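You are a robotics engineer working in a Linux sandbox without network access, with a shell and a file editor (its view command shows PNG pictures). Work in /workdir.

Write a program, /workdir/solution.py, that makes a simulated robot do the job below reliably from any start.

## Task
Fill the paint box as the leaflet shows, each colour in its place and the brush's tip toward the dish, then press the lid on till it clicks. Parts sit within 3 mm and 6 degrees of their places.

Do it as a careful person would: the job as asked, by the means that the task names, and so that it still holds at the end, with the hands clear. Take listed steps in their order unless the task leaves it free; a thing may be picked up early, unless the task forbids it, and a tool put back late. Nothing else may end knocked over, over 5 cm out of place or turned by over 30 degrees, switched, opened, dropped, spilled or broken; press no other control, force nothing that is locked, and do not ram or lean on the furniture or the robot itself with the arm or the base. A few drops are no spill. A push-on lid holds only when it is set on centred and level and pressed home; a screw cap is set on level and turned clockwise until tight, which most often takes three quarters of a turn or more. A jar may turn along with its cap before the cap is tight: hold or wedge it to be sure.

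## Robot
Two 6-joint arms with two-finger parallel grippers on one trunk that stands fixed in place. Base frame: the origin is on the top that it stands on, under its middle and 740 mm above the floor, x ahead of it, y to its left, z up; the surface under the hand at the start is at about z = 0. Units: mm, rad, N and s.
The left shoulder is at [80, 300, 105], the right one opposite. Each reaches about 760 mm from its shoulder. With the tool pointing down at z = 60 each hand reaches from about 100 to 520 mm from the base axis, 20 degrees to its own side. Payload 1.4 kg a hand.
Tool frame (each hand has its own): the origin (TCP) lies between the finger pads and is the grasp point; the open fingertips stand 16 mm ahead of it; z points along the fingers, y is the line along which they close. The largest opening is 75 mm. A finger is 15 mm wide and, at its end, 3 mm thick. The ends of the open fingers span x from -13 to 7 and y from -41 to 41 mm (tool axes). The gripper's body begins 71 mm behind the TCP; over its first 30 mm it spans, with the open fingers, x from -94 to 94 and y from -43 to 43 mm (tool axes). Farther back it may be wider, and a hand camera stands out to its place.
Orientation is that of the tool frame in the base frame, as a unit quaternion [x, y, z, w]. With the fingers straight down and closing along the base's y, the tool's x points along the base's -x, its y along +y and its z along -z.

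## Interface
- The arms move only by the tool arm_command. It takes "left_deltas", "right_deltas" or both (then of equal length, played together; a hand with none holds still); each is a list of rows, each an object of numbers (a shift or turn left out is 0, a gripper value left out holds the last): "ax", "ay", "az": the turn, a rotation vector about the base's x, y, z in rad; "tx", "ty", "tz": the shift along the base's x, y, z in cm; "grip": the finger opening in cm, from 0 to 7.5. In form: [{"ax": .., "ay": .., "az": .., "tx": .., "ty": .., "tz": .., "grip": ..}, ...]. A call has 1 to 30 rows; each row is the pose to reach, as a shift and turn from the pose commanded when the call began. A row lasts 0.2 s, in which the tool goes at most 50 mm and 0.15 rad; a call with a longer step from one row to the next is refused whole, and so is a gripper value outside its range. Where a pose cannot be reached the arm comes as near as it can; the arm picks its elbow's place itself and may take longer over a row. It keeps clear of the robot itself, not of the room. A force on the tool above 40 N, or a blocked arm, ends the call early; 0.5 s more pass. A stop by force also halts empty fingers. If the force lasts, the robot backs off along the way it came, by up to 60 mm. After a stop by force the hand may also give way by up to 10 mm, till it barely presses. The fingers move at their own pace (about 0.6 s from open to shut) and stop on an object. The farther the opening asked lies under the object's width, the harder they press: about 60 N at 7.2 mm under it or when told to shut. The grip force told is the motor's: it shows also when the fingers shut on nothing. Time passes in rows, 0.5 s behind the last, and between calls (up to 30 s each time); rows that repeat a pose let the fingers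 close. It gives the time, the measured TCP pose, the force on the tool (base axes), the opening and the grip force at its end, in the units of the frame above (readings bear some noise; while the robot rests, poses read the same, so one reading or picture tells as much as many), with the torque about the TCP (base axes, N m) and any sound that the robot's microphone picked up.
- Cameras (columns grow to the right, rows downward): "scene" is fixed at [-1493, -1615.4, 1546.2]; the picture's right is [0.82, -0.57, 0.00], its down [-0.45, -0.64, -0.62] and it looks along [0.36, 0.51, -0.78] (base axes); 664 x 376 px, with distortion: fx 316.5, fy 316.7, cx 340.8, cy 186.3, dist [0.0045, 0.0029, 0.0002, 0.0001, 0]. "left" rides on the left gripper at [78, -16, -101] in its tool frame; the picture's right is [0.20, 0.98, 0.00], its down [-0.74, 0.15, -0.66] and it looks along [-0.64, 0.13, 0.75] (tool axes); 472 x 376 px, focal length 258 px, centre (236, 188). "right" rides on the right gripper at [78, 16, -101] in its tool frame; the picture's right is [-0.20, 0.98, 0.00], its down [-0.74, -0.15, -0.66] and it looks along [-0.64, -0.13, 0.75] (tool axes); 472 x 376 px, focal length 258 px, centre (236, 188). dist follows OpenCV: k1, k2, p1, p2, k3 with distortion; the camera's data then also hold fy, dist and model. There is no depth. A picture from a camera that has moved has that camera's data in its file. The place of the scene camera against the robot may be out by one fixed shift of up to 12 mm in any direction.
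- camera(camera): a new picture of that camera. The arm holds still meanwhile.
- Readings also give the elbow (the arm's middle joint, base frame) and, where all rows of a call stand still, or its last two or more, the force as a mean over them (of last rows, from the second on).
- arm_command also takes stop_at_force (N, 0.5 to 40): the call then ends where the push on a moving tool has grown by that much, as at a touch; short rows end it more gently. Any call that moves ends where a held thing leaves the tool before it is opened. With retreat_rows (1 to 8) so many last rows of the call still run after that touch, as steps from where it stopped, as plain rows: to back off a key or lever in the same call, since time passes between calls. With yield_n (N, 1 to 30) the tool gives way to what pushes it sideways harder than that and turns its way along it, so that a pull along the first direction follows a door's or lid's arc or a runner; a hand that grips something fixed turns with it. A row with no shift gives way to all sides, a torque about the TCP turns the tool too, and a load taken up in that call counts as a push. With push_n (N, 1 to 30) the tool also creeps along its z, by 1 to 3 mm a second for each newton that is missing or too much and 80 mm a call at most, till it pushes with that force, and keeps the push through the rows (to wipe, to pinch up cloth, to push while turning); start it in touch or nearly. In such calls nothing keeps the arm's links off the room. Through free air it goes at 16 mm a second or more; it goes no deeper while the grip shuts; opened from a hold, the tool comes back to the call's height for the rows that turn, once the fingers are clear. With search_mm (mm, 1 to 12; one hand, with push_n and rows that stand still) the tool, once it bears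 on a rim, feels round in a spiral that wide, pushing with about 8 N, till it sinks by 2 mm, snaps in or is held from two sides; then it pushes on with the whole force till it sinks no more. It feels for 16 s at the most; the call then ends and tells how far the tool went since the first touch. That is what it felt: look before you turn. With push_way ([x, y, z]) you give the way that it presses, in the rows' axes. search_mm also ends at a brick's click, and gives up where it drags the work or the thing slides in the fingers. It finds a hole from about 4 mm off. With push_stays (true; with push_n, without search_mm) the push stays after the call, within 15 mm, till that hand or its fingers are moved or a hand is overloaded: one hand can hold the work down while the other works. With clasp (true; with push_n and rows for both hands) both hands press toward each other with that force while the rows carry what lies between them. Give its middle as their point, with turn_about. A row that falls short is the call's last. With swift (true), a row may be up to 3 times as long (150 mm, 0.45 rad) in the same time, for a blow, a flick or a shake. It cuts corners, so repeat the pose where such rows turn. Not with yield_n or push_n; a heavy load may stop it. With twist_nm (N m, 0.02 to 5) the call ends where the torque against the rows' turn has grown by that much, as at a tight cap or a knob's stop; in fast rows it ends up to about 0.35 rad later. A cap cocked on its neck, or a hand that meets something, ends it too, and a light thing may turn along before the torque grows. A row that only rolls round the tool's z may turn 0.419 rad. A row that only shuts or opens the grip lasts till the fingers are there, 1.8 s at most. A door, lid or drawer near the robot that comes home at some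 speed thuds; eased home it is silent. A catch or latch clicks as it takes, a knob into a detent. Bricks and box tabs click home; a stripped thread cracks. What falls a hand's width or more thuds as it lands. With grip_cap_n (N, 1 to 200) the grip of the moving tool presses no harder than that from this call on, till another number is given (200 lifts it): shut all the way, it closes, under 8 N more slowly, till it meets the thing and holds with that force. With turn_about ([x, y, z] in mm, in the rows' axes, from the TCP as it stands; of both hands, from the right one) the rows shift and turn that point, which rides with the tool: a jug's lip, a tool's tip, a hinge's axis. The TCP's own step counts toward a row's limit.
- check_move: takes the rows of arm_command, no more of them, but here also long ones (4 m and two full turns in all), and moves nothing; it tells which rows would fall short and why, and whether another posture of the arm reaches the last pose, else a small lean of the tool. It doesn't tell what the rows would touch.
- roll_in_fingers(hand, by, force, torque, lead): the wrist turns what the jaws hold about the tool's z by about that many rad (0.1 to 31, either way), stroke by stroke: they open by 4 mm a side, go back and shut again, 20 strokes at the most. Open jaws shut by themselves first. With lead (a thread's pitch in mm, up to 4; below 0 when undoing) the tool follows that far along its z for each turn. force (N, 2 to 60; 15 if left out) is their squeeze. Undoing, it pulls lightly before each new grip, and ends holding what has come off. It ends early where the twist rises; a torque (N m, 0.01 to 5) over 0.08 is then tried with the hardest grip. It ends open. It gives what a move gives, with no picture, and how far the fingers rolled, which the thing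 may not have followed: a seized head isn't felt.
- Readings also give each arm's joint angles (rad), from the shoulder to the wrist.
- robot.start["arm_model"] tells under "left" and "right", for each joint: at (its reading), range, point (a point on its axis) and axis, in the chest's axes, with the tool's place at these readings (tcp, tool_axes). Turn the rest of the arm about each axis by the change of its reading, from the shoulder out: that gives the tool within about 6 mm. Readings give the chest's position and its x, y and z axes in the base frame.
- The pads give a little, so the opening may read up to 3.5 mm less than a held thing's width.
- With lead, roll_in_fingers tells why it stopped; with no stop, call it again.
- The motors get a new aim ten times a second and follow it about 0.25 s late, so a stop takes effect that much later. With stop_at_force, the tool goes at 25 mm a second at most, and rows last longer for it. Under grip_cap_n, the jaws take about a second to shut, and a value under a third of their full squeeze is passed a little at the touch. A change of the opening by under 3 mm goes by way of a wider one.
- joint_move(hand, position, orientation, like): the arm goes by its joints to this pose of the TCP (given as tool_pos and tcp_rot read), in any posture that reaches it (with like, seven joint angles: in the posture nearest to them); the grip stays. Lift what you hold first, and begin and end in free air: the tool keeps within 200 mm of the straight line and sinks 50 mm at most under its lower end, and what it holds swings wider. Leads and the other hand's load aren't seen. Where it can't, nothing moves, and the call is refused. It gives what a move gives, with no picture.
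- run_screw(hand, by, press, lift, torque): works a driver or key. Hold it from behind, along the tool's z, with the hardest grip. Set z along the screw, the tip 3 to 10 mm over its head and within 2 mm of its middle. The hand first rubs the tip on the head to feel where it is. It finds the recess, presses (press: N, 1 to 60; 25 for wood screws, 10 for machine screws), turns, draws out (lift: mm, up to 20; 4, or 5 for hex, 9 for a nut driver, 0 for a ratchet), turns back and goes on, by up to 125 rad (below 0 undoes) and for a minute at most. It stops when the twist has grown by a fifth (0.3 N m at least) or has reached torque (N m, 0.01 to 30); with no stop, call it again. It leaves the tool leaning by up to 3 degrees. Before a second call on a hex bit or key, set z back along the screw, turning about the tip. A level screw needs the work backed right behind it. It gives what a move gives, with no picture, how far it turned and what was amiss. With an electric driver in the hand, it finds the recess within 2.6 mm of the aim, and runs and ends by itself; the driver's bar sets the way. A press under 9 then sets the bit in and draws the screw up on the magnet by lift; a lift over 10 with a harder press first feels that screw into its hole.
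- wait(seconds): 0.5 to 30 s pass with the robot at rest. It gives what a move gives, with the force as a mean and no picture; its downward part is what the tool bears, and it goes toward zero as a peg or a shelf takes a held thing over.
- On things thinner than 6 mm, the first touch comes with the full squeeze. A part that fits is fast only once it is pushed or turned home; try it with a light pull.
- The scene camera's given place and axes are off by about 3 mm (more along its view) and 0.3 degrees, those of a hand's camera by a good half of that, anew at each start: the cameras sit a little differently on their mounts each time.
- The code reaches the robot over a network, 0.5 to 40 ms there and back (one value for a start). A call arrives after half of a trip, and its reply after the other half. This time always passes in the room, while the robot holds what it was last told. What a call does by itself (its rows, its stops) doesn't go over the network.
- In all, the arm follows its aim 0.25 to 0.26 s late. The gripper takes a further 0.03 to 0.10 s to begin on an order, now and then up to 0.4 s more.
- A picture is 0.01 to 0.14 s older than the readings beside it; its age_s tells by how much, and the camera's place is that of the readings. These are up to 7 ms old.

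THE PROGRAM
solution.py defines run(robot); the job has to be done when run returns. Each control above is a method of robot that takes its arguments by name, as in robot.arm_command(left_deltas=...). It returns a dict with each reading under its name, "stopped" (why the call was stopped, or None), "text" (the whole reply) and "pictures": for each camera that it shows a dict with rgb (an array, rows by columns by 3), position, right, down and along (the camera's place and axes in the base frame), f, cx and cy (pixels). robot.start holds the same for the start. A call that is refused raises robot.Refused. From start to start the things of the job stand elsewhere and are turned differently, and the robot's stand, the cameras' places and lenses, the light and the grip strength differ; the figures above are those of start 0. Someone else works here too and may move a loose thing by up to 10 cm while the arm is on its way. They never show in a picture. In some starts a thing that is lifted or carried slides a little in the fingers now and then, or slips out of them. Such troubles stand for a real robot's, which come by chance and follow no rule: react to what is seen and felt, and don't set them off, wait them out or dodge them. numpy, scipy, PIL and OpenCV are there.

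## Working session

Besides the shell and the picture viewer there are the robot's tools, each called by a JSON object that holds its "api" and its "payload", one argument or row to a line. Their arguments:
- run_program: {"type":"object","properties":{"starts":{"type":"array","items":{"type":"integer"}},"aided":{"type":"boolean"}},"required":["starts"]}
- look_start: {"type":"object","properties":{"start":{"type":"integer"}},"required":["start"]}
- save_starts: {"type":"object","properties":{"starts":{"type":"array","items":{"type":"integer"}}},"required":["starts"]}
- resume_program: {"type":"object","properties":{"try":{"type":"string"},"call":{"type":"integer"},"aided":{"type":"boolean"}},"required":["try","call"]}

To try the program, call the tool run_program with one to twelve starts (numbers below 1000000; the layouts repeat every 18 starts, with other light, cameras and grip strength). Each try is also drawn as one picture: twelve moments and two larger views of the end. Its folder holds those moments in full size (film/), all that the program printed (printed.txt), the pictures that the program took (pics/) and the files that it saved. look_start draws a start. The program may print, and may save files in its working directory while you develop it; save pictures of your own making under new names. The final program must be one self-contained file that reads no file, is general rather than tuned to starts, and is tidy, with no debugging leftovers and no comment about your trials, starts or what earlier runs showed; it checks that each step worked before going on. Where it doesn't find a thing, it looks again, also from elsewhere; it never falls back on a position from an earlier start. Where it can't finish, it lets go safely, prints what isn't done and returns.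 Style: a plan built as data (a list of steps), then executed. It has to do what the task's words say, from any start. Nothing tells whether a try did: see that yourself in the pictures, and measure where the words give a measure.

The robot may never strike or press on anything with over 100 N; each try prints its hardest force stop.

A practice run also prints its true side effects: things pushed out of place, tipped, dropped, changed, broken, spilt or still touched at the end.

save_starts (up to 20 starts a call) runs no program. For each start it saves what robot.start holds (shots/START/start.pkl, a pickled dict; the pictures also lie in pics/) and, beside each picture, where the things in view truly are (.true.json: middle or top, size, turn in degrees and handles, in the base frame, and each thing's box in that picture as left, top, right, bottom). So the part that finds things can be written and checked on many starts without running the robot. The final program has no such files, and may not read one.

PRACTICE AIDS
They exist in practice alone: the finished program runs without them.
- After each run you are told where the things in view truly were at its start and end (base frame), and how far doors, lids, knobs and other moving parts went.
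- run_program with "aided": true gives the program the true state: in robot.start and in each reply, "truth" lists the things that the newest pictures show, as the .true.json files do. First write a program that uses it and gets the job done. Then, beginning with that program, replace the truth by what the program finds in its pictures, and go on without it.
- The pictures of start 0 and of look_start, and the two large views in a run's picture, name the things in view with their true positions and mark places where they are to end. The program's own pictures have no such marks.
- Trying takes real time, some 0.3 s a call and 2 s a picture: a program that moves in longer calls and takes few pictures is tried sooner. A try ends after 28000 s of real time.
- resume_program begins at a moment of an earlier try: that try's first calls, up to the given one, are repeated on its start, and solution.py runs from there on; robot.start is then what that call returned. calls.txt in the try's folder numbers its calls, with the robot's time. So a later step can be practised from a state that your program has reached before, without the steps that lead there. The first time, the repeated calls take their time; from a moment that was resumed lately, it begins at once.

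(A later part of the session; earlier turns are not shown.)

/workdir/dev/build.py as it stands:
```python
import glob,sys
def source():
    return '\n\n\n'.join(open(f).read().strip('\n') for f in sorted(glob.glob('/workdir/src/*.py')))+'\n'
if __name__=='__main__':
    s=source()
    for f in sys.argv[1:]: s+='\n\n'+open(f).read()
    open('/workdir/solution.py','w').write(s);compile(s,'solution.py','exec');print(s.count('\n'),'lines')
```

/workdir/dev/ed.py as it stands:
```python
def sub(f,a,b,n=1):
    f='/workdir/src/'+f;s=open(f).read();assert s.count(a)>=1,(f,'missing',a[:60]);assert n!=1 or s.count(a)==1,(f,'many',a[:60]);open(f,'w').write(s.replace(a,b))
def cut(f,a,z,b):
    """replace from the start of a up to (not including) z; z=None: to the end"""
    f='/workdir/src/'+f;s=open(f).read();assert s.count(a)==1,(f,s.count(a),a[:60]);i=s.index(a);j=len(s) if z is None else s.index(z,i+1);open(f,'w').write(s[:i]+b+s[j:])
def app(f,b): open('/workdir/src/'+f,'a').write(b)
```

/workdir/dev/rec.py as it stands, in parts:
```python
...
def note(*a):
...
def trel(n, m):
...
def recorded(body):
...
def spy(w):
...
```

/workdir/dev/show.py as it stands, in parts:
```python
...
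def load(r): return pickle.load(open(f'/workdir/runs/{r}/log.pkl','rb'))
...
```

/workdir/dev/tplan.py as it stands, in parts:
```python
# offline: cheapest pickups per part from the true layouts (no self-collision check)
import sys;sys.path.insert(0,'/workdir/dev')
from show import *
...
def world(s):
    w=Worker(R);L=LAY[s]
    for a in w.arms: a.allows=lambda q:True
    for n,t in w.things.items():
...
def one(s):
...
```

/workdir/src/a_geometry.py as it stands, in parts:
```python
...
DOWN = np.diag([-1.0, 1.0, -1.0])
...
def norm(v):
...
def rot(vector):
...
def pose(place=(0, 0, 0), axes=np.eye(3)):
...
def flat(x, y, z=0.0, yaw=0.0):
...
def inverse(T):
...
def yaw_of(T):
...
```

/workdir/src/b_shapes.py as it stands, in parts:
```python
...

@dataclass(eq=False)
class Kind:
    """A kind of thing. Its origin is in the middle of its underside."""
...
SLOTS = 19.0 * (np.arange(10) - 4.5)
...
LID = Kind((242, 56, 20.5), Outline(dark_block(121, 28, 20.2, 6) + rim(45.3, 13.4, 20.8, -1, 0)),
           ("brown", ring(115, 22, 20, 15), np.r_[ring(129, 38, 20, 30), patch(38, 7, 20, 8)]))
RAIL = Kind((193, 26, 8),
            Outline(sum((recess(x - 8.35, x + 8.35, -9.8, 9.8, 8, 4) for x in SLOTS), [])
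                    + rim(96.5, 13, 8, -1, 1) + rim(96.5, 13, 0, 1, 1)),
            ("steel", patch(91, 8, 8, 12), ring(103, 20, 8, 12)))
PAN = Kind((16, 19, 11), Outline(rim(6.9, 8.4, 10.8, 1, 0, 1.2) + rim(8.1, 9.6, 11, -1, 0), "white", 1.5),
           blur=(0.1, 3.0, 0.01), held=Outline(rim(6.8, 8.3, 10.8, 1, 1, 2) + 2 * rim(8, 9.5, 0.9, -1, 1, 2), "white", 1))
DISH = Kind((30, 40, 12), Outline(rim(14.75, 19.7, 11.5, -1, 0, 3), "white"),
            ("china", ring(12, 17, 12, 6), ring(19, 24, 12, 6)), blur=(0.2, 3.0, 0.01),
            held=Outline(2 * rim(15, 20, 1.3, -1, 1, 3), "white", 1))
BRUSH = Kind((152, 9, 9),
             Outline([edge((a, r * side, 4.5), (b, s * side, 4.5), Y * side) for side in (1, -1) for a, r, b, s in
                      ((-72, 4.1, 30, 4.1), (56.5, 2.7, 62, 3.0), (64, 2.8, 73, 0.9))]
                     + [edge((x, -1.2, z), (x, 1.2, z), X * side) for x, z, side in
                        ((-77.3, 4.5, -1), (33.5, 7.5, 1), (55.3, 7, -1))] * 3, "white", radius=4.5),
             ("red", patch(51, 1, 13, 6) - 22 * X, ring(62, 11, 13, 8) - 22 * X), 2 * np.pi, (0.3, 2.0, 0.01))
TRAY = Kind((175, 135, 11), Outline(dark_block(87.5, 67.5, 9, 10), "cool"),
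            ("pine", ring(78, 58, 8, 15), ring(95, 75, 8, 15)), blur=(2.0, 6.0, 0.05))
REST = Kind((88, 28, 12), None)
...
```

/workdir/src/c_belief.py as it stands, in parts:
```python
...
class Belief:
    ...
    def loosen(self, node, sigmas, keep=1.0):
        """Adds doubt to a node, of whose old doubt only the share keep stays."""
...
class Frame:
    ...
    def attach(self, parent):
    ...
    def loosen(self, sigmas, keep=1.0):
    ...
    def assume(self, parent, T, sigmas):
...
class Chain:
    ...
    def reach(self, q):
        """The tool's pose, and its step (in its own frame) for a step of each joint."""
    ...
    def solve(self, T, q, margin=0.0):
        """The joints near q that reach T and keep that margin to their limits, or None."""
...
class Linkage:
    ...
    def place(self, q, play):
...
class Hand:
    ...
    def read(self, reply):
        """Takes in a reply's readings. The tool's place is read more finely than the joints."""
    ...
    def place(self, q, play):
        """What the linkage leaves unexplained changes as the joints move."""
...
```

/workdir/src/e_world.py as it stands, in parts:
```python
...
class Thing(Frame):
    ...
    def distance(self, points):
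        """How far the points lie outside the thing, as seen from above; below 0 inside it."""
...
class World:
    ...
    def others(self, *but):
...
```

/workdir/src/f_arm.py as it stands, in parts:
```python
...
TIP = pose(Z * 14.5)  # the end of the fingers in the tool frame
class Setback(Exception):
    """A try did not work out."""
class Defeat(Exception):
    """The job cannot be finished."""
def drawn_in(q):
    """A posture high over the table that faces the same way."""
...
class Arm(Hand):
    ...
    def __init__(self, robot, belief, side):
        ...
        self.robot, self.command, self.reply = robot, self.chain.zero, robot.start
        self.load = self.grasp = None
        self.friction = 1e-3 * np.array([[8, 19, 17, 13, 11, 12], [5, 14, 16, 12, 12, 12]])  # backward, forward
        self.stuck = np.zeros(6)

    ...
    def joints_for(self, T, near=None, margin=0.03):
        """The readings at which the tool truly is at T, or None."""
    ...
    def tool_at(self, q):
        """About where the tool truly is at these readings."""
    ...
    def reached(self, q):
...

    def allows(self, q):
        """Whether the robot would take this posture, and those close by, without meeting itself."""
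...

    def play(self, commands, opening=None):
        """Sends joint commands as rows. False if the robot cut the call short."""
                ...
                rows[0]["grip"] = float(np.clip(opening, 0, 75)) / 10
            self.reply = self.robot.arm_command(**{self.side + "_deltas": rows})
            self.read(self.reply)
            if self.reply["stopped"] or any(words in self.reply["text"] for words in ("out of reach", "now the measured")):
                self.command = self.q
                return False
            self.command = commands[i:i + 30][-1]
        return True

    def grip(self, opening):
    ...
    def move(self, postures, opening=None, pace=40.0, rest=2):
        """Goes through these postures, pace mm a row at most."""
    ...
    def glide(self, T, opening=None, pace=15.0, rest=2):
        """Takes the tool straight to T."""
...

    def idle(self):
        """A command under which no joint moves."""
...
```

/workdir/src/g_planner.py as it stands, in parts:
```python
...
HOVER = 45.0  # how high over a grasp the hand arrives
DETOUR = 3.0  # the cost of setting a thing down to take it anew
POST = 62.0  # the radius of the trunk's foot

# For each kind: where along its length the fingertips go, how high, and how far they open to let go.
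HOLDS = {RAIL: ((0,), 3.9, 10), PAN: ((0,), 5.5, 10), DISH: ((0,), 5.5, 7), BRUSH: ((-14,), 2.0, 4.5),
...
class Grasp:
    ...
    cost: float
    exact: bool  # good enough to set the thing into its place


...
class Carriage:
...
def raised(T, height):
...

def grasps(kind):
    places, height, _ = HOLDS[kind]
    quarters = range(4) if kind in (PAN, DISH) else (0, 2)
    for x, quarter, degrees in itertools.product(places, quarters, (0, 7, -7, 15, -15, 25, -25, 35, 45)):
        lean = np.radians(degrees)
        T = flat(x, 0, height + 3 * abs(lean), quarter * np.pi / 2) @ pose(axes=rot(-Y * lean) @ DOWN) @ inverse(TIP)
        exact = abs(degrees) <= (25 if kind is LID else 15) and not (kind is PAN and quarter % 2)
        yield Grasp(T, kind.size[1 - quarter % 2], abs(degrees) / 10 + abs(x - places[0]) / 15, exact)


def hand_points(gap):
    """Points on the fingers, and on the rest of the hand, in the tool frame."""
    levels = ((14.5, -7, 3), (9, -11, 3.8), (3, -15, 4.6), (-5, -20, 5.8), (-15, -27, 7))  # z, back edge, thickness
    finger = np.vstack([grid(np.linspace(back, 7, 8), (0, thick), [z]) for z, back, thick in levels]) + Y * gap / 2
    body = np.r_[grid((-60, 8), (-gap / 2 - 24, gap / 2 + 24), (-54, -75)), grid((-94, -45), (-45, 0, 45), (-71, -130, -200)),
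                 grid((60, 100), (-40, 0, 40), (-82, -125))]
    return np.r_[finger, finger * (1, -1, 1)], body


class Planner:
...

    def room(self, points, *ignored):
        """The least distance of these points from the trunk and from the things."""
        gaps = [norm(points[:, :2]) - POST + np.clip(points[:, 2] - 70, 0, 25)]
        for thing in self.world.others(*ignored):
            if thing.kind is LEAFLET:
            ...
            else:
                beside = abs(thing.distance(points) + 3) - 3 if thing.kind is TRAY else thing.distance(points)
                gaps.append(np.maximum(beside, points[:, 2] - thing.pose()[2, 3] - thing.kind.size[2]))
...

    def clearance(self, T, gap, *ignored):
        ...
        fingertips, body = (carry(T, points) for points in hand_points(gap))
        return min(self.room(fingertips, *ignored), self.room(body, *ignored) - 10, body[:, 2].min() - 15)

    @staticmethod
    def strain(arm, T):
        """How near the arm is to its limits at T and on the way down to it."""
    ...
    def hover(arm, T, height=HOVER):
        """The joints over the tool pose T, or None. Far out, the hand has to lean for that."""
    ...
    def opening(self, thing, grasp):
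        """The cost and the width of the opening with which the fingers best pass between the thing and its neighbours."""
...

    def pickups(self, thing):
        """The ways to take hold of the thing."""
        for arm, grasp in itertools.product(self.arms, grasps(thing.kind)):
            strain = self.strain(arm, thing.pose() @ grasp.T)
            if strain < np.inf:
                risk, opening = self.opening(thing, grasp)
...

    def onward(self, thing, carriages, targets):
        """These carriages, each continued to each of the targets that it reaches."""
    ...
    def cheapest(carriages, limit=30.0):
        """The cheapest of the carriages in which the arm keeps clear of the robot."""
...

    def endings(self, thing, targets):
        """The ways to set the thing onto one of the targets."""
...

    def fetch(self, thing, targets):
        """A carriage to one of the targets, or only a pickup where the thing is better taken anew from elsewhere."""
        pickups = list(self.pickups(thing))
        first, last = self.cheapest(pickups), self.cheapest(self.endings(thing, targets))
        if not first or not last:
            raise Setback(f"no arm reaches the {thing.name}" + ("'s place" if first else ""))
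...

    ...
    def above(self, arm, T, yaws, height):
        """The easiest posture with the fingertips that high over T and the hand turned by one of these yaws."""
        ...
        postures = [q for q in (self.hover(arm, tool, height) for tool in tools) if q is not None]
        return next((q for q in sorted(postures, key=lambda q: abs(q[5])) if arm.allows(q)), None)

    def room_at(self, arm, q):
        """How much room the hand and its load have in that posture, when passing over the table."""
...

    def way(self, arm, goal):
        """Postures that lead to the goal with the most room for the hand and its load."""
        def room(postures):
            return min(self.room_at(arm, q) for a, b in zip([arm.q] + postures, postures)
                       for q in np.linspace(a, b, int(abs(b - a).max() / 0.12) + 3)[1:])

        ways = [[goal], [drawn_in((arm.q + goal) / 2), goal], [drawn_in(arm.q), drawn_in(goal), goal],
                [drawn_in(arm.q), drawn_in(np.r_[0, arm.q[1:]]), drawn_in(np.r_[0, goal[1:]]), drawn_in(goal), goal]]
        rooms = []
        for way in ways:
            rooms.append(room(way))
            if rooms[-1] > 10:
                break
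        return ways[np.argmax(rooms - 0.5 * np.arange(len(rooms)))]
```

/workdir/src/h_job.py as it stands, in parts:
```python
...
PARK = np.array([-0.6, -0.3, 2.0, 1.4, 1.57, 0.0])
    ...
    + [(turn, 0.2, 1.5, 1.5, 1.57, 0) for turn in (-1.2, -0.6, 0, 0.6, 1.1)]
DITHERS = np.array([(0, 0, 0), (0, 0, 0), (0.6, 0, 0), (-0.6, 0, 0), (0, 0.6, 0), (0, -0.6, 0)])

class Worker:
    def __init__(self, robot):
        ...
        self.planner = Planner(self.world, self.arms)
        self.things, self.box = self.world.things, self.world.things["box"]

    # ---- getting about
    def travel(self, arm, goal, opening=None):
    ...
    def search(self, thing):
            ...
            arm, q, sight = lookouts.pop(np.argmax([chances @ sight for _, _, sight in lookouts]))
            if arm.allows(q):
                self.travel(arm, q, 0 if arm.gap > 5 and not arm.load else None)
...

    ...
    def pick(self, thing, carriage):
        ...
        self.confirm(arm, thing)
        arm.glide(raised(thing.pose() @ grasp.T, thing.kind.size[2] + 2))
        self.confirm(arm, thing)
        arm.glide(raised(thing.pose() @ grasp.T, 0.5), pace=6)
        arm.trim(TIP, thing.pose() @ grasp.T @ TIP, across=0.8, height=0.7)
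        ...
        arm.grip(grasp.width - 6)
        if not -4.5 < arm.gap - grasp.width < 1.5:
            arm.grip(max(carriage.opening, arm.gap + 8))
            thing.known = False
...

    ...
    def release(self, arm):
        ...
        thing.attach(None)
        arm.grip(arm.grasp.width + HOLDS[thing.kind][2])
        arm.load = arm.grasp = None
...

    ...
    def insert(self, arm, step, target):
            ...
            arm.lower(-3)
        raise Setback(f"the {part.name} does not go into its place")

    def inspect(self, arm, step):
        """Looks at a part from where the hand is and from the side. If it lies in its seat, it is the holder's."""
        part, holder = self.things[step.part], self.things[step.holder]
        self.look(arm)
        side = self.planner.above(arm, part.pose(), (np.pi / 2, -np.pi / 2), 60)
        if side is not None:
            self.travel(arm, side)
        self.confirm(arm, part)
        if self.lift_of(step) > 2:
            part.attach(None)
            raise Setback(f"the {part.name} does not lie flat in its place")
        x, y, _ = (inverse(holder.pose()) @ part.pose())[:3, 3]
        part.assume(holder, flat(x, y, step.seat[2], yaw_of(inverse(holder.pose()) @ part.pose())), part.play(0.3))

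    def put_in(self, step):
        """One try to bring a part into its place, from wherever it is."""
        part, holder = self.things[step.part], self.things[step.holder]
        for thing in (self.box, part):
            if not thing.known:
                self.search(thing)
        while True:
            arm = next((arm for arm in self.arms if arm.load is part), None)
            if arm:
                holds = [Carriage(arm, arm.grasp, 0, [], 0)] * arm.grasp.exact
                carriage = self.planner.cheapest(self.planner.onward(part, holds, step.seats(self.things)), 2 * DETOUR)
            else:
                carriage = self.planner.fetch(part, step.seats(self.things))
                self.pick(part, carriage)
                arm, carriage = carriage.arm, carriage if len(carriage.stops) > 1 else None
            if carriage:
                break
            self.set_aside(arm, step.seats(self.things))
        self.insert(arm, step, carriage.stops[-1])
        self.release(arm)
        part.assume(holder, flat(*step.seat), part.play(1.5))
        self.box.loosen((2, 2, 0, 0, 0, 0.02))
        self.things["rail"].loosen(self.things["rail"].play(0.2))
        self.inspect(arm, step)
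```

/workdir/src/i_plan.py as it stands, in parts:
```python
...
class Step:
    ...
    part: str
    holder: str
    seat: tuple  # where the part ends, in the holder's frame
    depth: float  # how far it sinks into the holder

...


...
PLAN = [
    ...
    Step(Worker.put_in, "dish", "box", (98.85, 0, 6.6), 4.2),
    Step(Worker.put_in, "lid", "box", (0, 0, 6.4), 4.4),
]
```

```bash
cd /workdir && cut -d' ' -f2- runs/014_start3/notes.txt; ls runs/014_start3/film | tail -3
```

```text
0 yellow 135.0 308.0 -103.0
    l 1 Oxxxxxxx... Oxxxxxxxx.. OOxxxxxxx.. 
    l 2 OOOOxxxx... OxOxxxxx... xxxxxxx.... 
    r 1 OOOx....... ........... ........... 
2 red 135.0 258.0 82.0
    l 0 OOOxxxx.... xxxxxxx.... xxxxxx..... 
    l 2 xxxxxxxx... xxxxxxxx... OOOOOxxxx.. 
    l 3 OOOOOOxxxx. OOOOxxxxx.. OOxxxxxxx.. 
    r 0 .......xxOO .......xxxx .......xxxx 
    r 3 OOOOOOxxxxx ........... ........... 
2 blue 129.0 323.0 -66.0
    l 0 xxxxxxx.... xxxxxxxx... OOOxxxxx... 
    l 1 OOOOOxxxx.. OOxxxxxxx.. Oxxxxxxxx.. 
2 yellow 195.0 260.0 -3.0
    l 0 .OOOOOOxxxx .OOOOxxxxxx .OOOxxxxxxx 
    l 1 OOOOOOO.... OOOOOOO.... OOOOxxx.... 
    l 3 OOOOOOOxx.. OOOOOOOOO.. OOOOOOOOO.. 
    r 0 .....Oxxxxx ........... ........... 
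    r 1 ........OOO .......OOOO .......xxOO 
3 pink 145.0 316.0 101.0
    l 0 OOOOOxxx... xxxxxxxx... xxxxxxx.... 
    l 2 xxxxxxx.... xxxxxxxx... OOOOOxxx... 
    l 3 OOOOxxxxxx. OOxxxxxx... OOxxxxxxxx. 
    r 0 ..........O .........xx ........xxx 
3 purple 88.0 6.0 -126.0
    l 0 .xxxxxxxxxO ...xxxxxOOO ....xOOOOOO 
    l 1 ....xxxxxxx ..OOOOOxxxx .OOOOOOOxxx 
    l 2 OOOOO...... OO......... ........... 
    r 1 OOOOO...... OOOOOO..... OOOOOO..... 
    r 2 ..OOOOOOOxx ...OOOxxxxx ....xxxxxxx 
    r 3 ....xxxxxxx ..xxxxxxOOO .xxxxxxxxOO 
4 brown 38.0 -99.0 21.0
    l 0 OOOOO...... OOOOOOO.... .xxxxxx.... 
    l 3 .....xxxxxx .....xxxxxx ....xOxxxxx 
    r 0 OOOOOOOOOOO OOOOOOOxOx. .xxxxxxxx.. 
    r 1 ..xxxxOOxxO ..xxxxxxxx. .xxxxxxxxx. 
12 purple 86.0 -20.0 54.0
    l 0 OOOOO...... ........... ........... 
    l 2 ..xxxxxxxxO ...xxxxOOOO .....OOOOOO 
    l 3 .....xxxxxx ...OOxxxxxx .OOOOOOOxxx 
    r 0 ..OOOOOOOO. ...OOOxxxxx ....xxxxxxx 
    r 1 ...xxxxxxxx .xxxxxxxOOO xxxxxxxxOOO 
    r 3 OOOOO...... OOOOOO..... OOOOOO..... 
12 dish 132.0 239.0 -15.0
    l 0 OOOOOOxxxx. OOOOOxxxxx. OOxxxxxxx.. 
    l 1 OOOOOxx.... Oxxxxx..... xxxxxx..... 
    l 3 xxxxxxxx... xxxxxxxxx.. OOOOOOxxO.. 
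    r 0 OOOOOOxxxxx ........... ........... 
    r 1 .......OOOO .......xxxx .......xxxx 
7 teal 589.0 383.0 -135.0
    l 1 .....OOOOOO .......OOOO ........... 
    l 2 ........OOO .......OOOO ......OOOOO 
    l 3 O.......... ........... ........... 
6 green 166.0 -226.0 177.0
    l 1 ......xxxOO .......xOOO .......OOOO 
    l 2 ........... .........xx ..OOOOOOxxx 
    r 1 xxxxx...... OOOxxx..... OOOOOO..... 
    r 2 OOOOOxxxx.. OOOOOOOOxx. .OOOOOOOOx. 
    r 3 OOOOOOOOOO. OOOOOOOOOx. OOxxxxxxxx. 
09_26s.png
10_26s.png
11_27s.png
```

```bash
cd /workdir && cat > /tmp/x.py <<'E'
def body(robot):
    w=Worker(robot);a=w.arms[0]
    for b in w.arms: b.move([PARK],35)
    r=(65,75,100,140)[int(robot.start['truth'][0]['centre'][0])%4] if 0 else None
    key=[t for t in robot.start['truth'] if t['name']=='paint box'][0]['centre'][0]
    r={194:65,262:75,234:100,241:140}[int(key)]
    for h,roll in ((9,0),(9,12),(9,-12),(25,0),(52,0)):
        for lean in (-37,-25,-10):
            txt=''
            for az in range(-120,121,10):
                T=flat(60+r,300,h,np.radians(az))@pose(axes=rot(X*np.radians(roll))@rot(-Y*np.radians(lean))@DOWN)@inverse(TIP)
                q=a.joints_for(T);txt+=('|' if az%60==0 else '')+('.' if q is None else 'O' if a.allows(q) else 'x')
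            if 'O' in txt: note('r%3d h%2d roll%3d lean%3d'%(r,h,roll,lean),txt)
run=recorded(body)
E
python3 dev/build.py dev/rec.py /tmp/x.py
```

```text
1602 lines
```

{"api": "run_program", "payload": {
  "starts": [0,1,2,3],
  "aided": true
}}

```text
start 0: the program ran to its end; ended at 15 s after 377 calls; force stops 0; side effects: none; picture: runs/015_start0/film.png
truly, at the start (base frame, mm): paint box middle [194.0, 157.0, 5.0], turned 171.0 degrees; pan rail middle [373.0, 118.0, 4.0], turned -79.0 degrees; brown paint pan middle [404.0, -136.0, 6.0], turned -139.0 degrees; black paint pan middle [565.0, 306.0, 6.0], turned -53.0 degrees; paint brush middle [423.0, 347.0, 13.0], turned -84.0 degrees; paint box lid middle [455.0, 120.0, 10.0], turned -87.0 degrees; grey paint pan middle [326.0, 340.0, 10.0], turned -83.0 degrees; brush rest middle [421.0, 369.0, 6.0], turned -84.0 degrees; paint pan tray middle [299.0, 390.0, 6.0], turned -90.0 degrees; paint pan tray middle [200.0, -96.0, 6.0], turned -90.0 degrees; paint box leaflet middle [607.0, 33.0, 133.0], turned -91.0 degrees
truly, at the end (base frame, mm): paint box middle [194.0, 157.0, 5.0], turned 171.0 degrees; pan rail middle [373.0, 118.0, 4.0], turned -79.0 degrees; black paint pan middle [565.0, 306.0, 6.0], turned -53.0 degrees; paint brush middle [423.0, 347.0, 13.0], turned -84.0 degrees; paint box lid middle [455.0, 120.0, 10.0], turned -87.0 degrees; paint pan tray middle [299.0, 390.0, 6.0], turned -90.0 degrees; grey paint pan middle [326.0, 340.0, 10.0], turned -83.0 degrees; brush rest middle [421.0, 369.0, 6.0], turned -84.0 degrees; paint pan tray middle [200.0, -96.0, 6.0], turned -90.0 degrees
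calls 377 pics 0 cpu 2

start 1: the program ran to its end; ended at 20 s after 377 calls; force stops 0; side effects: none; picture: runs/015_start1/film.png
truly, at the start (base frame, mm): paint box middle [262.0, 144.0, 5.0], turned -83.0 degrees; pan rail middle [372.0, 140.0, 4.0], turned -89.0 degrees; red paint pan middle [324.0, 376.0, 10.0], turned 173.0 degrees; blue paint pan middle [411.0, 316.0, 6.0], turned 104.0 degrees; teal paint pan middle [383.0, 273.0, 6.0], turned -64.0 degrees; brown paint pan middle [432.0, 133.0, 6.0], turned -34.0 degrees; black paint pan middle [463.0, 510.0, 6.0], turned 86.0 degrees; paint brush middle [472.0, 362.0, 13.0], turned -89.0 degrees; paint box lid middle [497.0, 99.0, 10.0], turned -87.0 degrees; brush rest middle [472.0, 384.0, 6.0], turned -89.0 degrees; paint pan tray middle [277.0, 378.0, 6.0], turned -90.0 degrees; paint pan tray middle [299.0, -100.0, 6.0], turned -90.0 degrees; paint box leaflet middle [643.0, 145.0, 133.0], turned -90.0 degrees
truly, at the end (base frame, mm): paint box middle [262.0, 144.0, 5.0], turned -83.0 degrees; pan rail middle [372.0, 140.0, 4.0], turned -89.0 degrees; red paint pan middle [324.0, 376.0, 10.0], turned 173.0 degrees; blue paint pan middle [411.0, 316.0, 6.0], turned 104.0 degrees; teal paint pan middle [383.0, 273.0, 6.0], turned -64.0 degrees; brown paint pan middle [432.0, 133.0, 6.0], turned -34.0 degrees; black paint pan middle [463.0, 510.0, 6.0], turned 86.0 degrees; mixing dish middle [426.0, 10.0, 6.0], turned -25.0 degrees; paint brush middle [472.0, 362.0, 13.0], turned -89.0 degrees; paint box lid middle [497.0, 99.0, 10.0], turned -87.0 degrees; paint pan tray middle [277.0, 378.0, 6.0], turned -90.0 degrees; brush rest middle [472.0, 384.0, 6.0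], turned -89.0 degrees; paint pan tray middle [299.0, -100.0, 6.0], turned -90.0 degrees
calls 377 pics 0 cpu 2

start 2: the program ran to its end; ended at 18 s after 377 calls; force stops 0; side effects: none; picture: runs/015_start2/film.png
truly, at the start (base frame, mm): paint box middle [234.0, 186.0, 5.0], turned 6.0 degrees; pan rail middle [500.0, 357.0, 4.0], turned -89.0 degrees; mixing dish middle [380.0, 107.0, 6.0], turned -72.0 degrees; paint brush middle [421.0, 332.0, 13.0], turned -90.0 degrees; paint box lid middle [468.0, 88.0, 10.0], turned 80.0 degrees; brush rest middle [421.0, 354.0, 6.0], turned -90.0 degrees; grey paint pan middle [326.0, 340.0, 10.0], turned -83.0 degrees; paint pan tray middle [299.0, 390.0, 6.0], turned -90.0 degrees; paint pan tray middle [299.0, -100.0, 6.0], turned -90.0 degrees; paint box leaflet middle [634.0, 92.0, 133.0], turned -91.0 degrees
truly, at the end (base frame, mm): paint box middle [234.0, 186.0, 5.0], turned 6.0 degrees; pan rail middle [500.0, 357.0, 4.0], turned -89.0 degrees; pink paint pan middle [272.0, -251.0, 6.0], turned -103.0 degrees; mixing dish middle [380.0, 107.0, 6.0], turned -72.0 degrees; paint brush middle [421.0, 332.0, 13.0], turned -90.0 degrees; paint box lid middle [468.0, 88.0, 10.0], turned 80.0 degrees; paint pan tray middle [299.0, 390.0, 6.0], turned -90.0 degrees; grey paint pan middle [326.0, 340.0, 10.0], turned -83.0 degrees; brush rest middle [421.0, 354.0, 6.0], turned -90.0 degrees; paint pan tray middle [299.0, -100.0, 6.0], turned -90.0 degrees
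calls 377 pics 0 cpu 2

start 3: the program ran to its end; ended at 13 s after 377 calls; force stops 0; side effects: none; picture: runs/015_start3/film.png
truly, at the start (base frame, mm): paint box middle [241.0, 189.0, 5.0], turned 85.0 degrees; pan rail middle [334.0, 154.0, 4.0], turned -91.0 degrees; yellow paint pan middle [456.0, 289.0, 6.0], turned -26.0 degrees; red paint pan middle [394.0, 481.0, 6.0], turned -48.0 degrees; paint brush middle [393.0, 352.0, 13.0], turned -94.0 degrees; paint box lid middle [415.0, 107.0, 10.0], turned -87.0 degrees; brush rest middle [394.0, 374.0, 6.0], turned -94.0 degrees; paint box leaflet middle [593.0, 195.0, 133.0], turned -90.0 degrees; paint pan tray middle [249.0, 440.0, 6.0], turned -90.0 degrees; paint pan tray middle [249.0, -50.0, 6.0], turned -90.0 degrees
truly, at the end (base frame, mm): paint box middle [241.0, 189.0, 5.0], turned 85.0 degrees; pan rail middle [334.0, 154.0, 4.0], turned -91.0 degrees; yellow paint pan middle [456.0, 289.0, 6.0], turned -26.0 degrees; red paint pan middle [394.0, 481.0, 6.0], turned -48.0 degrees; paint brush middle [393.0, 352.0, 13.0], turned -94.0 degrees; paint box lid middle [415.0, 107.0, 10.0], turned -87.0 degrees; paint pan tray middle [249.0, 440.0, 6.0], turned -90.0 degrees; brush rest middle [394.0, 374.0, 6.0], turned -94.0 degrees; paint pan tray middle [249.0, -50.0, 6.0], turned -90.0 degrees; paint box leaflet middle [593.0, 195.0, 133.0], turned -90.0 degrees
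calls 377 pics 0 cpu 2
```

```bash
cd /workdir && cut -d' ' -f2- runs/015_start*/notes.txt
```

```text
r 65 h 9 roll  0 lean-37 |xxxxxx|xxxxxx|xxxOOO|Oxxxxx|x
r 65 h 9 roll  0 lean-25 |xxxxxx|xxxxxx|xxxxOx|xxxxxx|x
r 65 h 9 roll 12 lean-37 |xxxxxx|xxxxxx|OOOOOO|OOxxxx|x
r 65 h 9 roll 12 lean-25 |xxxxxx|xxxxxx|xOOOOO|xxxxxx|x
r 65 h25 roll  0 lean-37 |xxxxxx|xxxxxx|xxOOOO|xxxxxx|x
r 65 h52 roll  0 lean-37 |xxxxxx|xxxxxx|xxOxxx|xxxxxx|x
r 75 h 9 roll  0 lean-37 |xxxxxx|xxxxxx|xxOOOO|OOxxxx|x
r 75 h 9 roll  0 lean-25 |xxxxxx|xxxxxx|xxxOOO|xxxxxx|x
r 75 h 9 roll 12 lean-37 |xxxxxx|xxxxxx|OOOOOO|OOOxxx|x
r 75 h 9 roll 12 lean-25 |xxxxxx|xxxxxx|xOOOOO|Oxxxxx|x
r 75 h 9 roll 12 lean-10 |xxxxxx|xxxxxx|xxOOxx|xxxxxx|x
r 75 h 9 roll-12 lean-37 |xxxxOO|Oxxxxx|xxxxxx|xxxxxx|x
r 75 h 9 roll-12 lean-25 |xxxxxx|Oxxxxx|xxxxxx|xxxxxx|x
r 75 h25 roll  0 lean-37 |xxxxxx|xxxxxx|xOOOOO|Oxxxxx|x
r 75 h25 roll  0 lean-25 |xxxxxx|xxxxxx|xxxOOO|xxxxxx|x
r 75 h52 roll  0 lean-37 |xxxxxx|xxxxxx|xOOOOO|xxxxxx|x
r 75 h52 roll  0 lean-25 |xxxxxx|xxxxxx|xxOOxx|xxxxxx|x
r100 h 9 roll  0 lean-37 |xxxOOO|xOOOOO|OOOOOO|OOOOxx|x
r100 h 9 roll  0 lean-25 |xxxxOO|xxxxxx|xOOOOO|OOOxxx|x
r100 h 9 roll  0 lean-10 |xxxxxx|xxxxxx|xxxOOO|Oxxxxx|x
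r100 h 9 roll 12 lean-37 |xxxxxx|xxxxOO|OOOOOO|OOOOOx|x
r100 h 9 roll 12 lean-25 |xxxxxx|xxxxxx|OOOOOO|OOOOOx|x
r100 h 9 roll 12 lean-10 |xxxxxx|xxxxxx|xOOOOO|OOOOOx|x
r100 h 9 roll-12 lean-37 |xxxOOO|OOOOOO|OOOOOO|OOOOxx|x
r100 h 9 roll-12 lean-25 |xxOOOO|OOOOxx|xxxxOO|OOxxxx|x
r100 h 9 roll-12 lean-10 |xxOOOO|OOOxxx|xxxxxO|xxxxxx|x
r100 h25 roll  0 lean-37 |xxxOOO|OOOOOO|OOOOOO|OOOOxx|x
r100 h25 roll  0 lean-25 |xxxxxO|xxxxxx|xOOOOO|OOOxxx|x
r100 h25 roll  0 lean-10 |xxxxxx|xxxxxx|xxOOOO|xxxxxx|x
r100 h52 roll  0 lean-37 |xxxxOO|OOOOOO|OOOOOO|OOOOxx|x
r100 h52 roll  0 lean-25 |xxxxOO|OOOOOO|OOOOOO|OOOxxx|x
r100 h52 roll  0 lean-10 |xxxxxx|xOxxxx|xxOOOO|Oxxxxx|x
r140 h 9 roll  0 lean-37 |xOOOOO|OOOOOO|OOOOOO|OOOOOO|O
r140 h 9 roll  0 lean-25 |xOOOOO|OOOOOO|OOOOOO|OOOOOO|x
r140 h 9 roll  0 lean-10 |OOOOOO|OOOxxx|xOOOOO|OOOOOO|O
r140 h 9 roll 12 lean-37 |xOOOOO|OOOOOO|OOOOOO|OOOOOO|O
r140 h 9 roll 12 lean-25 |xOOOOO|xxOOOO|OOOOOO|OOOOOO|O
r140 h 9 roll 12 lean-10 |xOOOOO|Oxxxxx|OOOOOO|OOOOOO|O
r140 h 9 roll-12 lean-37 |xOOOOO|OOOOOO|OOOOOO|OOOOOO|x
r140 h 9 roll-12 lean-25 |OOOOOO|OOOOOO|OOOOOO|OOOOOO|x
r140 h 9 roll-12 lean-10 |OOOOOO|OOOOOx|xxOOOO|OOOOOx|x
r140 h25 roll  0 lean-37 |xOOOOO|OOOOOO|OOOOOO|OOOOOO|O
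r140 h25 roll  0 lean-25 |xOOOOO|OOOOOO|OOOOOO|OOOOOO|x
r140 h25 roll  0 lean-10 |OOOOOO|OOOOxx|OOOOOO|OOOOOO|O
r140 h52 roll  0 lean-37 |xOOOOO|OOOOOO|OOOOOO|OOOOOO|x
r140 h52 roll  0 lean-25 |OOOOOO|OOOOOO|OOOOOO|OOOOOO|O
r140 h52 roll  0 lean-10 |OOOOOO|OOOOOO|OOOOOO|OOOOOO|O
```

```bash
cd /workdir && cat > /tmp/e.py <<'E'
import sys;sys.path.insert(0,'/workdir/dev')
from ed import *
cut('g_planner.py','# For each kind: where','@dataclass\nclass Grasp','''# Where the fingertips go on each kind (along it, and how high), and how far they open to let go.
HOLDS = {RAIL: (0, 3.9, 10), PAN: (0, 5.5, 10), DISH: (0, 5.5, 7), BRUSH: (-14, 2.0, 4.5), LID: (0, 7.0, 16)}
LEANS = (0, 7, -7, 15, -15, 25, -25, 35, -35, 45)  # degrees about the line along which the fingers close


''')
sub('g_planner.py','''    exact: bool  # good enough to set the thing into its place
''','''    square: bool  # the fingers meet the thing's sides flat
    exact: bool  # good enough to set the thing into its place
''')
cut('g_planner.py','def grasps(kind)','def hand_points','''def grasps(kind):
    """Grasps from above. A small thing in a tight spot can also be taken off its middle, or askew."""
    middle, height, _ = HOLDS[kind]
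    small = kind in (PAN, DISH)
    shifts = {0: 0, **({5: 1.6, -5: 1.6, 9: 3, -9: 3} if small else {35: 2.5, -35: 2.5} if kind is not BRUSH else {})}
    manners = [(shift, lean, 0, 0) for shift in shifts for lean in LEANS]
    manners += [(0, lean, roll, twist) for lean in LEANS[5:] for roll in (0, 12, -12) for twist in (0, 20, -20)
                if small and (roll or twist)]
    for (shift, lean, roll, twist), quarter in itertools.product(manners, range(0, 4, 1 if small else 2)):
        width, square = kind.size[1 - quarter % 2], not (roll or twist)
        cost = shifts[shift] + abs(lean) / 10 + abs(roll) / 12 + abs(twist) / 10
        exact = abs(lean) <= 25 if kind is LID else abs(lean) <= 15 and not shift and not (kind is PAN and quarter % 2)
        lean, roll, yaw = np.radians((lean, roll, 90 * quarter + twist))
        z = height + 3 * abs(lean) + width / 4 * abs(roll)
        T = flat(middle, 0, z, yaw) @ pose(X * shift, rot(X * roll) @ rot(-Y * lean) @ DOWN) @ inverse(TIP)
        yield Grasp(T, width, cost, square, exact)


''')
cut('g_planner.py','    def room(self','        for thing in self.world.others(*ignored)','''    def room(self, points, *ignored):
        """The least distance of these points from the things and from the trunk's foot."""
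        gaps = [np.maximum(norm(points[:, :2]) - POST, points[:, 2] - 40)]
''')
sub('g_planner.py','body[:, 2].min() - 15)','body[:, 2].min() - 10)')
sub('g_planner.py','''    def pickups(self, thing):
        """The ways to take hold of the thing."""
        for arm, grasp in itertools.product(self.arms, grasps(thing.kind)):
            strain = self.strain(arm, thing.pose() @ grasp.T)
''','''    def pickups(self, thing, limit):
        """The ways to take hold of the thing."""
        for arm, grasp in itertools.product(self.arms, grasps(thing.kind)):
            strain = self.strain(arm, thing.pose() @ grasp.T) if grasp.cost < limit else np.inf
''')
cut('g_planner.py','    @staticmethod\n    def cheapest','    def endings','''    def cheapest(self, carriages, limit=30.0):
        """The cheapest of the carriages in which the arm keeps clear of the robot."""
        for carriage in sorted(carriages, key=lambda carriage: carriage.cost):
            arm, tools = carriage.arm, [stop @ carriage.grasp.T for stop in carriage.stops]
            if carriage.cost < limit and all(arm.can_work(self.hover(arm, T), arm.joints_for(T)) for T in tools):
                return carriage
        return None

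''')
cut('g_planner.py','        pickups = list(self.pickups(thing))','        if not first or not last','''        for limit in (1.55, 30.0):
            pickups = list(self.pickups(thing, limit))
            if first := self.cheapest(pickups, limit):
                break
        last = self.cheapest(self.endings(thing, targets))
''')
sub('g_planner.py','if arm.allows(q)), None)','if arm.can_work(q)), None)')
cut('g_planner.py','    def way(self',None,'''    def way(self, arm, goal):
        """Postures that lead to the goal, clear of the robot and with the most room for the hand and its load."""
        def backed_off(q):
            behind = arm.joints_for(arm.tool_at(q) @ pose(-70 * Z), q)
            return q if behind is None else behind

        def merit(way):
            postures = [q for a, b in zip([arm.q] + way, way) for q in np.linspace(a, b, int(abs(b - a).max() / 0.12) + 3)[1:]]
            room = min(self.room_at(arm, q) for q in postures)
            return room - 1000 * (not arm.allows(postures[::len(postures) // 30 + 1]))

        here, there = drawn_in(arm.q), drawn_in(goal)
        ahead = [np.r_[0, here[1:]], np.r_[0, there[1:]]]
        ways = [[goal], [(here + there) / 2, goal], [here, there, goal], [here, *ahead, there, goal],
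                [backed_off(arm.q), here, *ahead, there, backed_off(goal), goal]]
        merits = []
        for way in ways:
            merits.append(merit(way) - len(merits) / 2)
            if merits[-1] > 8:
                break
        return ways[np.argmax(merits)]
''')
cut('f_arm.py','    def allows','    def play','''    def allows(self, postures):
        """Whether the robot would go through these postures without meeting itself."""
        rows = self.rows(np.clip(postures, self.chain.low + 0.002, self.chain.high - 0.002))
        try:
            return "fall short" not in self.robot.check_move(**{self.side + "_deltas": rows})["text"]
        except self.robot.Refused:
            return False

    def can_work(self, *postures):
        """Whether the arm can come down through these postures, with some leeway in the last."""
        if any(q is None for q in postures):
            return False
        leeway = np.array([0.01, 0.02, -0.02, -0.015, 0.015, 0])
        return self.allows([*np.linspace(drawn_in(self.q), drawn_in(postures[0]), 3), *postures,
                            postures[-1] + leeway, postures[-1] - leeway])

''')
sub('f_arm.py','''            self.reply = self.robot.arm_command(**{self.side + "_deltas": rows})
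            self.read(self.reply)
''','''            try:
                self.reply = self.robot.arm_command(**{self.side + "_deltas": rows})
            except self.robot.Refused:
                return False
            self.read(self.reply)
            self.clicked |= any(sound in self.reply["text"].partition("heard")[2] for sound in ("snap", "click"))
''')
sub('f_arm.py','''        self.load = self.grasp = None
''','''        self.load, self.grasp, self.clicked = None, None, False
''')
sub('f_arm.py','''    def idle(self):''','''    def press(self, force):
        """Presses straight down, ever harder, till there is a click or that force is reached; then eases off."""
        T, commands = self.chain.reach(self.command)[0], [self.command]
        for depth in range(8, 70, 4):
            commands.append(self.reached(self.chain.solve(pose(-Z * depth) @ T, commands[-1])))
            if not self.play(commands[-1:] * 4):
                return
            if self.clicked or self.reply[self.side + "_wrist_force"][2] > force:
                break
        self.play(np.linspace(commands[-1], commands[0], 6))

    def idle(self):''')
sub('h_job.py','if arm.allows(q):','if arm.can_work(q):')
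sub('h_job.py','''        arm.glide(raised(thing.pose() @ grasp.T, thing.kind.size[2] + 2))
        self.confirm(arm, thing)
''','''        risk, opening = self.planner.opening(thing, grasp)
        if risk > carriage.cost + 1.5:
            raise Setback(f"there is too little room beside the {thing.name}")
        arm.glide(raised(thing.pose() @ grasp.T, 18), opening if abs(opening - arm.gap) > 1 else None)
        self.confirm(arm, thing)
''')
sub('h_job.py','''        if not -4.5 < arm.gap - grasp.width < 1.5:
            arm.grip(max(carriage.opening, arm.gap + 8))''','''        if not -4.5 < arm.gap - grasp.width < (1.5 if grasp.square else grasp.width / 2):
            arm.grip(max(opening, arm.gap + 5))''')
sub('h_job.py','arm.grip(arm.grasp.width + HOLDS[thing.kind][2])','arm.grip(max(arm.gap, arm.grasp.width) + HOLDS[thing.kind][2])')
sub('h_job.py','''        self.things, self.box = self.world.things, self.world.things["box"]
''','''        self.things, self.box, self.done = self.world.things, self.world.things["box"], []
''')
cut('h_job.py','    def inspect(self',None,'''    def inspect(self, arm, step):
        """Looks at a part from where the hand is and from the side. If it lies in its seat, it is the holder's."""
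        part, holder = self.things[step.part], self.things[step.holder]
        part.assume(holder, flat(*step.seat), part.play(1.5))
        self.look(arm)
        side = self.planner.above(arm, part.pose(), (np.pi / 2, -np.pi / 2), 60)
        if side is not None:
            self.travel(arm, side)
        part.known = part in self.look(arm)
        if self.lift_of(step) > 2.2:
            part.attach(None)
            raise Setback(f"the {part.name} does not lie flat in its place")
        part.assume(holder, flat(*part.T[:2, 3], step.seat[2], yaw_of(part.T)), part.play(0.3))

    def over_box(self, T, yaws, height):
        """Takes a hand, shut, to that height over a pose on the box."""
        for arm in sorted(self.arms, key=lambda arm: abs(norm(T[:2, 3] - arm.chain.points[0, :2]) - 260)):
            posture = self.planner.above(arm, T, yaws, height)
            if posture is not None:
                self.travel(arm, posture, 0)
                self.confirm(arm, self.box)
                return arm
        raise Setback("no arm reaches over the box")

    def bring(self, step):
        """Gets the part into a hand that can set it into its place. Gives that arm and the pose to set it to."""
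        part = self.things[step.part]
        for _ in range(3):
            seats = step.seats(self.things)
            if arm := next((arm for arm in self.arms if arm.load), None):
                holds = [Carriage(arm, arm.grasp, 0, [], 0)] * arm.grasp.exact
                if carriage := self.planner.cheapest(self.planner.onward(part, holds, seats), 2 * DETOUR):
                    return arm, carriage.stops[0]
            else:
                carriage = self.planner.fetch(part, seats)
                self.pick(part, carriage)
                arm = carriage.arm
                if len(carriage.stops) > 1:
                    return arm, carriage.stops[1]
            self.set_aside(arm, seats)
        raise Setback(f"no hand gets a good hold of the {part.name}")

    # ---- the plan's skills: each is one try, which ends in a Setback unless its result is seen or heard

    def put_in(self, step):
        part, rail = self.things[step.part], self.things["rail"]
        if not part.parent and self.lift_of(step) < 1.5:
            arm = self.over_box(part.pose(), (0, np.pi), HOVER)
        else:
            arm, target = self.bring(step)
            self.insert(arm, step, target)
            self.release(arm)
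            self.box.loosen((2, 2, 0, 0, 0, 0.02))
            rail.loosen(rail.play(0.2))
        self.inspect(arm, step)

    def review(self, step):
        """Makes sure that what was put in is still in place. What is not, is to be done again."""
        arm = self.over_box(self.things[step.part].pose(), (np.pi / 2, -np.pi / 2), 80)
        seen = self.look(arm)
        for earlier in [earlier for earlier in self.done if self.things[earlier.part] not in seen]:
            self.done.remove(earlier)
            self.inspect(arm, earlier)
            self.done.append(earlier)

    def press_home(self, step):
        lid = self.things[step.part]
        arm = self.over_box(lid.pose(), np.arange(4) * np.pi / 2, HOVER + 10)
        arm.glide(raised(arm.tool.pose(), lid.pose()[2, 3] + LID.size[2] + 2 - (arm.tool.pose() @ TIP)[2, 3]), pace=6)
        arm.press(33)
        self.box.loosen((2, 2, 0, 0, 0, 0.02))
        self.rise(arm)
        if not arm.clicked:
            raise Setback("the lid has not clicked")

    # ---- working through a plan

    def carry_out(self, plan):
        self.survey()
        setbacks = Counter()
        while step := next((step for step in plan if step not in self.done), None):
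            try:
                for thing in (self.box, self.things[step.part]):
                    if not thing.known:
                        self.search(thing)
                step.skill(self, step)
                self.done.append(step)
            except Setback as setback:
                setbacks[step] += 1
                if setbacks[step] == TRIES:
                    raise Defeat(setback) from setback
                self.recover()

    def withdraw(self):
        """Sets down what is still held and takes the hands away."""
        self.recover()
        for arm in sorted(self.arms, key=lambda arm: not arm.load):
            with suppress(Setback):
                if arm.load:
                    self.set_aside(arm, [])
            with suppress(Setback):
                self.travel(arm, PARK)
''')
sub('h_job.py','DITHERS =','TRIES = 12\nDITHERS =')
sub('h_job.py','''        raise Setback(f"the {part.name} does not go into''','''        arm.grasp = replace(arm.grasp, exact=False)
        raise Setback(f"the {part.name} does not go into''')
sub('i_plan.py','@dataclass\n','@dataclass(frozen=True)\n')
sub('i_plan.py','''    holder: str
    seat: tuple  # where the part ends, in the holder's frame
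    depth: float  # how''','''    holder: str = None
    seat: tuple = None  # where the part ends, in the holder's frame
    depth: float = None  # how''')
sub('i_plan.py','''    Step(Worker.put_in, "lid", "box", (0, 0, 6.4), 4.4),
]
''','''    Step(Worker.review, "box"),
    Step(Worker.put_in, "lid", "box", (0, 0, 7.0), 4.0),
    Step(Worker.press_home, "lid"),
]


def run(robot):
    worker = Worker(robot)
    try:
        worker.carry_out(PLAN)
    except (Defeat, Setback) as reason:
        left = [f"{step.skill.__name__.replace('_', ' ')} {step.part}" for step in PLAN if step not in worker.done]
        print(f"Stopped, as {reason}. Not done: {', '.join(left)}.")
    else:
        print("The paint box is filled and its lid has clicked shut.")
    finally:
        worker.withdraw()
''')
sub('b_shapes.py','blur=(2.0, 6.0, 0.05))','blur=(0.8, 3.0, 0.02))')
E
python3 /tmp/e.py; sed -i 's/a.allows=lambda q:True/a.allows=lambda *q:True/' dev/tplan.py; time python3 dev/tplan.py
cat > dev/full.py <<'E'
_Worker = Worker
def Worker(robot):
    w = _Worker(robot); cur = spy(w); cur['step'] = PLAN[0]; survey = w.survey; recover = w.recover; inspect = w.inspect
    def s(): survey(); note('missing', [n for n in w.things if not w.things[n].known])
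    def r():
        e = sys.exc_info()[1]
        if e: note('SETBACK', e)
        recover()
    def i(arm, st): cur['step'] = st; inspect(arm, st)
    w.survey = s; w.recover = r; w.inspect = i
    class Done(list):
        def append(s, st):
            list.append(s, st); n = next((x for x in PLAN if x not in s and x.seat), None)
            if n: cur['step'] = n
            if st.skill.__name__ == 'review':
                E = {x.part: trel(x.part, 'box') for x in s if x.seat}
                top = dict(rail=14, brush=15, dish=18)
                bad = {n: e for n, e in E.items() if e is not None and (abs(e[5] - top.get(n, 20)) > 1.1 or n in ORDER and abs(e[0] + 17.5 - SLOTS[ORDER.index(n)]) > 2.5)}
                note('REVIEWED', bad)
    w.done = Done()
    return w
import sys
run = recorded(run)
E
python3 dev/build.py dev/rec.py dev/full.py; python3 dev/tsurvey.py 4 11 14 15 16 10 | cut -c1-220
```

```text
0 box [194. 157.] 171: yellow(135,308,0) l 4.0/g0.0/r0.0; black(565,306,0) l* 2.7/g2.5/r0.2;
1 box [262. 144.] -83: ?yellow
2 box [234. 186.] 6: yellow(195,260,0) l 2.5/g0.7/r0.0; red(135,258,0) l 4.0/g0.7/r0.0; blue(129,323,0) l 4.4/g0.0/r0.0;
3 box [241. 189.] 85: pink(145,316,0) l 4.1/g0.0/r0.0; *
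4 box [254.  74.] -90: pink(465,88,0) l 2.6/g1.5/r1.1; green(301,-92,4) r 9.0/g0.0/r9.0;
5 box [294. 145.] -90: * *
6 box [294. 145.] -90: ?yellow ?blue green(166,-226,0) r 3.3/g0.7/r0.0;
7 box [192. 187.] -177: * teal(589,383,0) l* 5.5/g5.5/r0.0;
8 box [320. 125.] -88: *
9 box [204. 119.] -35: black(215,422,0) l 1.2/g0.0/r1.2;
10 box [199. 104.] -89:
11 box [200.  37.] 161:
12 box [244. 245.] -90: * * * dish(132,239,0) l 2.6/g0.0/r0.0;
13 box [254. 160.] -75: red(381,429,0) l* 3.0/g1.6/r1.4; blue(376,389,0) l 1.2/g0.0/r1.2; dish(556,-85,0) r* 3.3/g2.5/r0.8;
14 box [290.  30.] -89: orange(362,-230,0) r 4.1/g0.7/r3.3; black(362,214,0) l* 3.2/g1.6/r1.6;
15 box [310. 226.] -88: purple(301,25,4) l 1.8/g0.0/r1.8; *
16 box [307.  52.] -87: brush(457,259,9) l 2.5/g0.0/r0.0;
17 box [294. 145.] -90: *
1737 lines
11 16 15s med 0.8  scale 0.999 weak lid [2.62 2.32] weak rail [2.64 1.81]
4 16 16s med 1.0  scale 0.995 weak lid [3.29 3.04] weak rail [2.59 1.79] weak one tray [1.72 1.1 ]
15 16 15s med 0.9  scale 0.998 weak lid [2.57 1.84] weak rail [1.66 1.14]
14 16 16s med 1.4  scale 1.004 weak lid [2.63 2.16] weak rail [3.21 2.27] weak one tray [1.2 1.1]
10 16 16s med 0.7  scale 0.999 weak lid [3.21 2.87] weak rail [3.04 2.02] MISS brown [286.0, -279.0] [0.0]
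16 16 17s med 0.7  scale 0.998 weak lid [2.8 2.6] weak rail [3.23 2.27] weak one tray [1.25 1.19]
real	0m59.517s
user	1m53.980s
sys	0m0.085s
```

```bash
cd /workdir && cat > /tmp/e.py <<'E'
import sys;sys.path.insert(0,'/workdir/dev')
from ed import *
sub('g_planner.py','abs(thing.distance(points) + 3) - 3 if','abs(thing.distance(points) + 2) - 2 if')
E
python3 /tmp/e.py; python3 - <<'E'
import sys;sys.path.insert(0,'/workdir/dev')
from tplan import *
print(one(4))
E
python3 dev/build.py dev/rec.py dev/full.py
```

```text
4 box [254.  74.] -90: pink(465,88,0) l 2.6/g1.5/r1.1; green(301,-92,4) r* 4.3/g0.0/r4.3;
1737 lines
```

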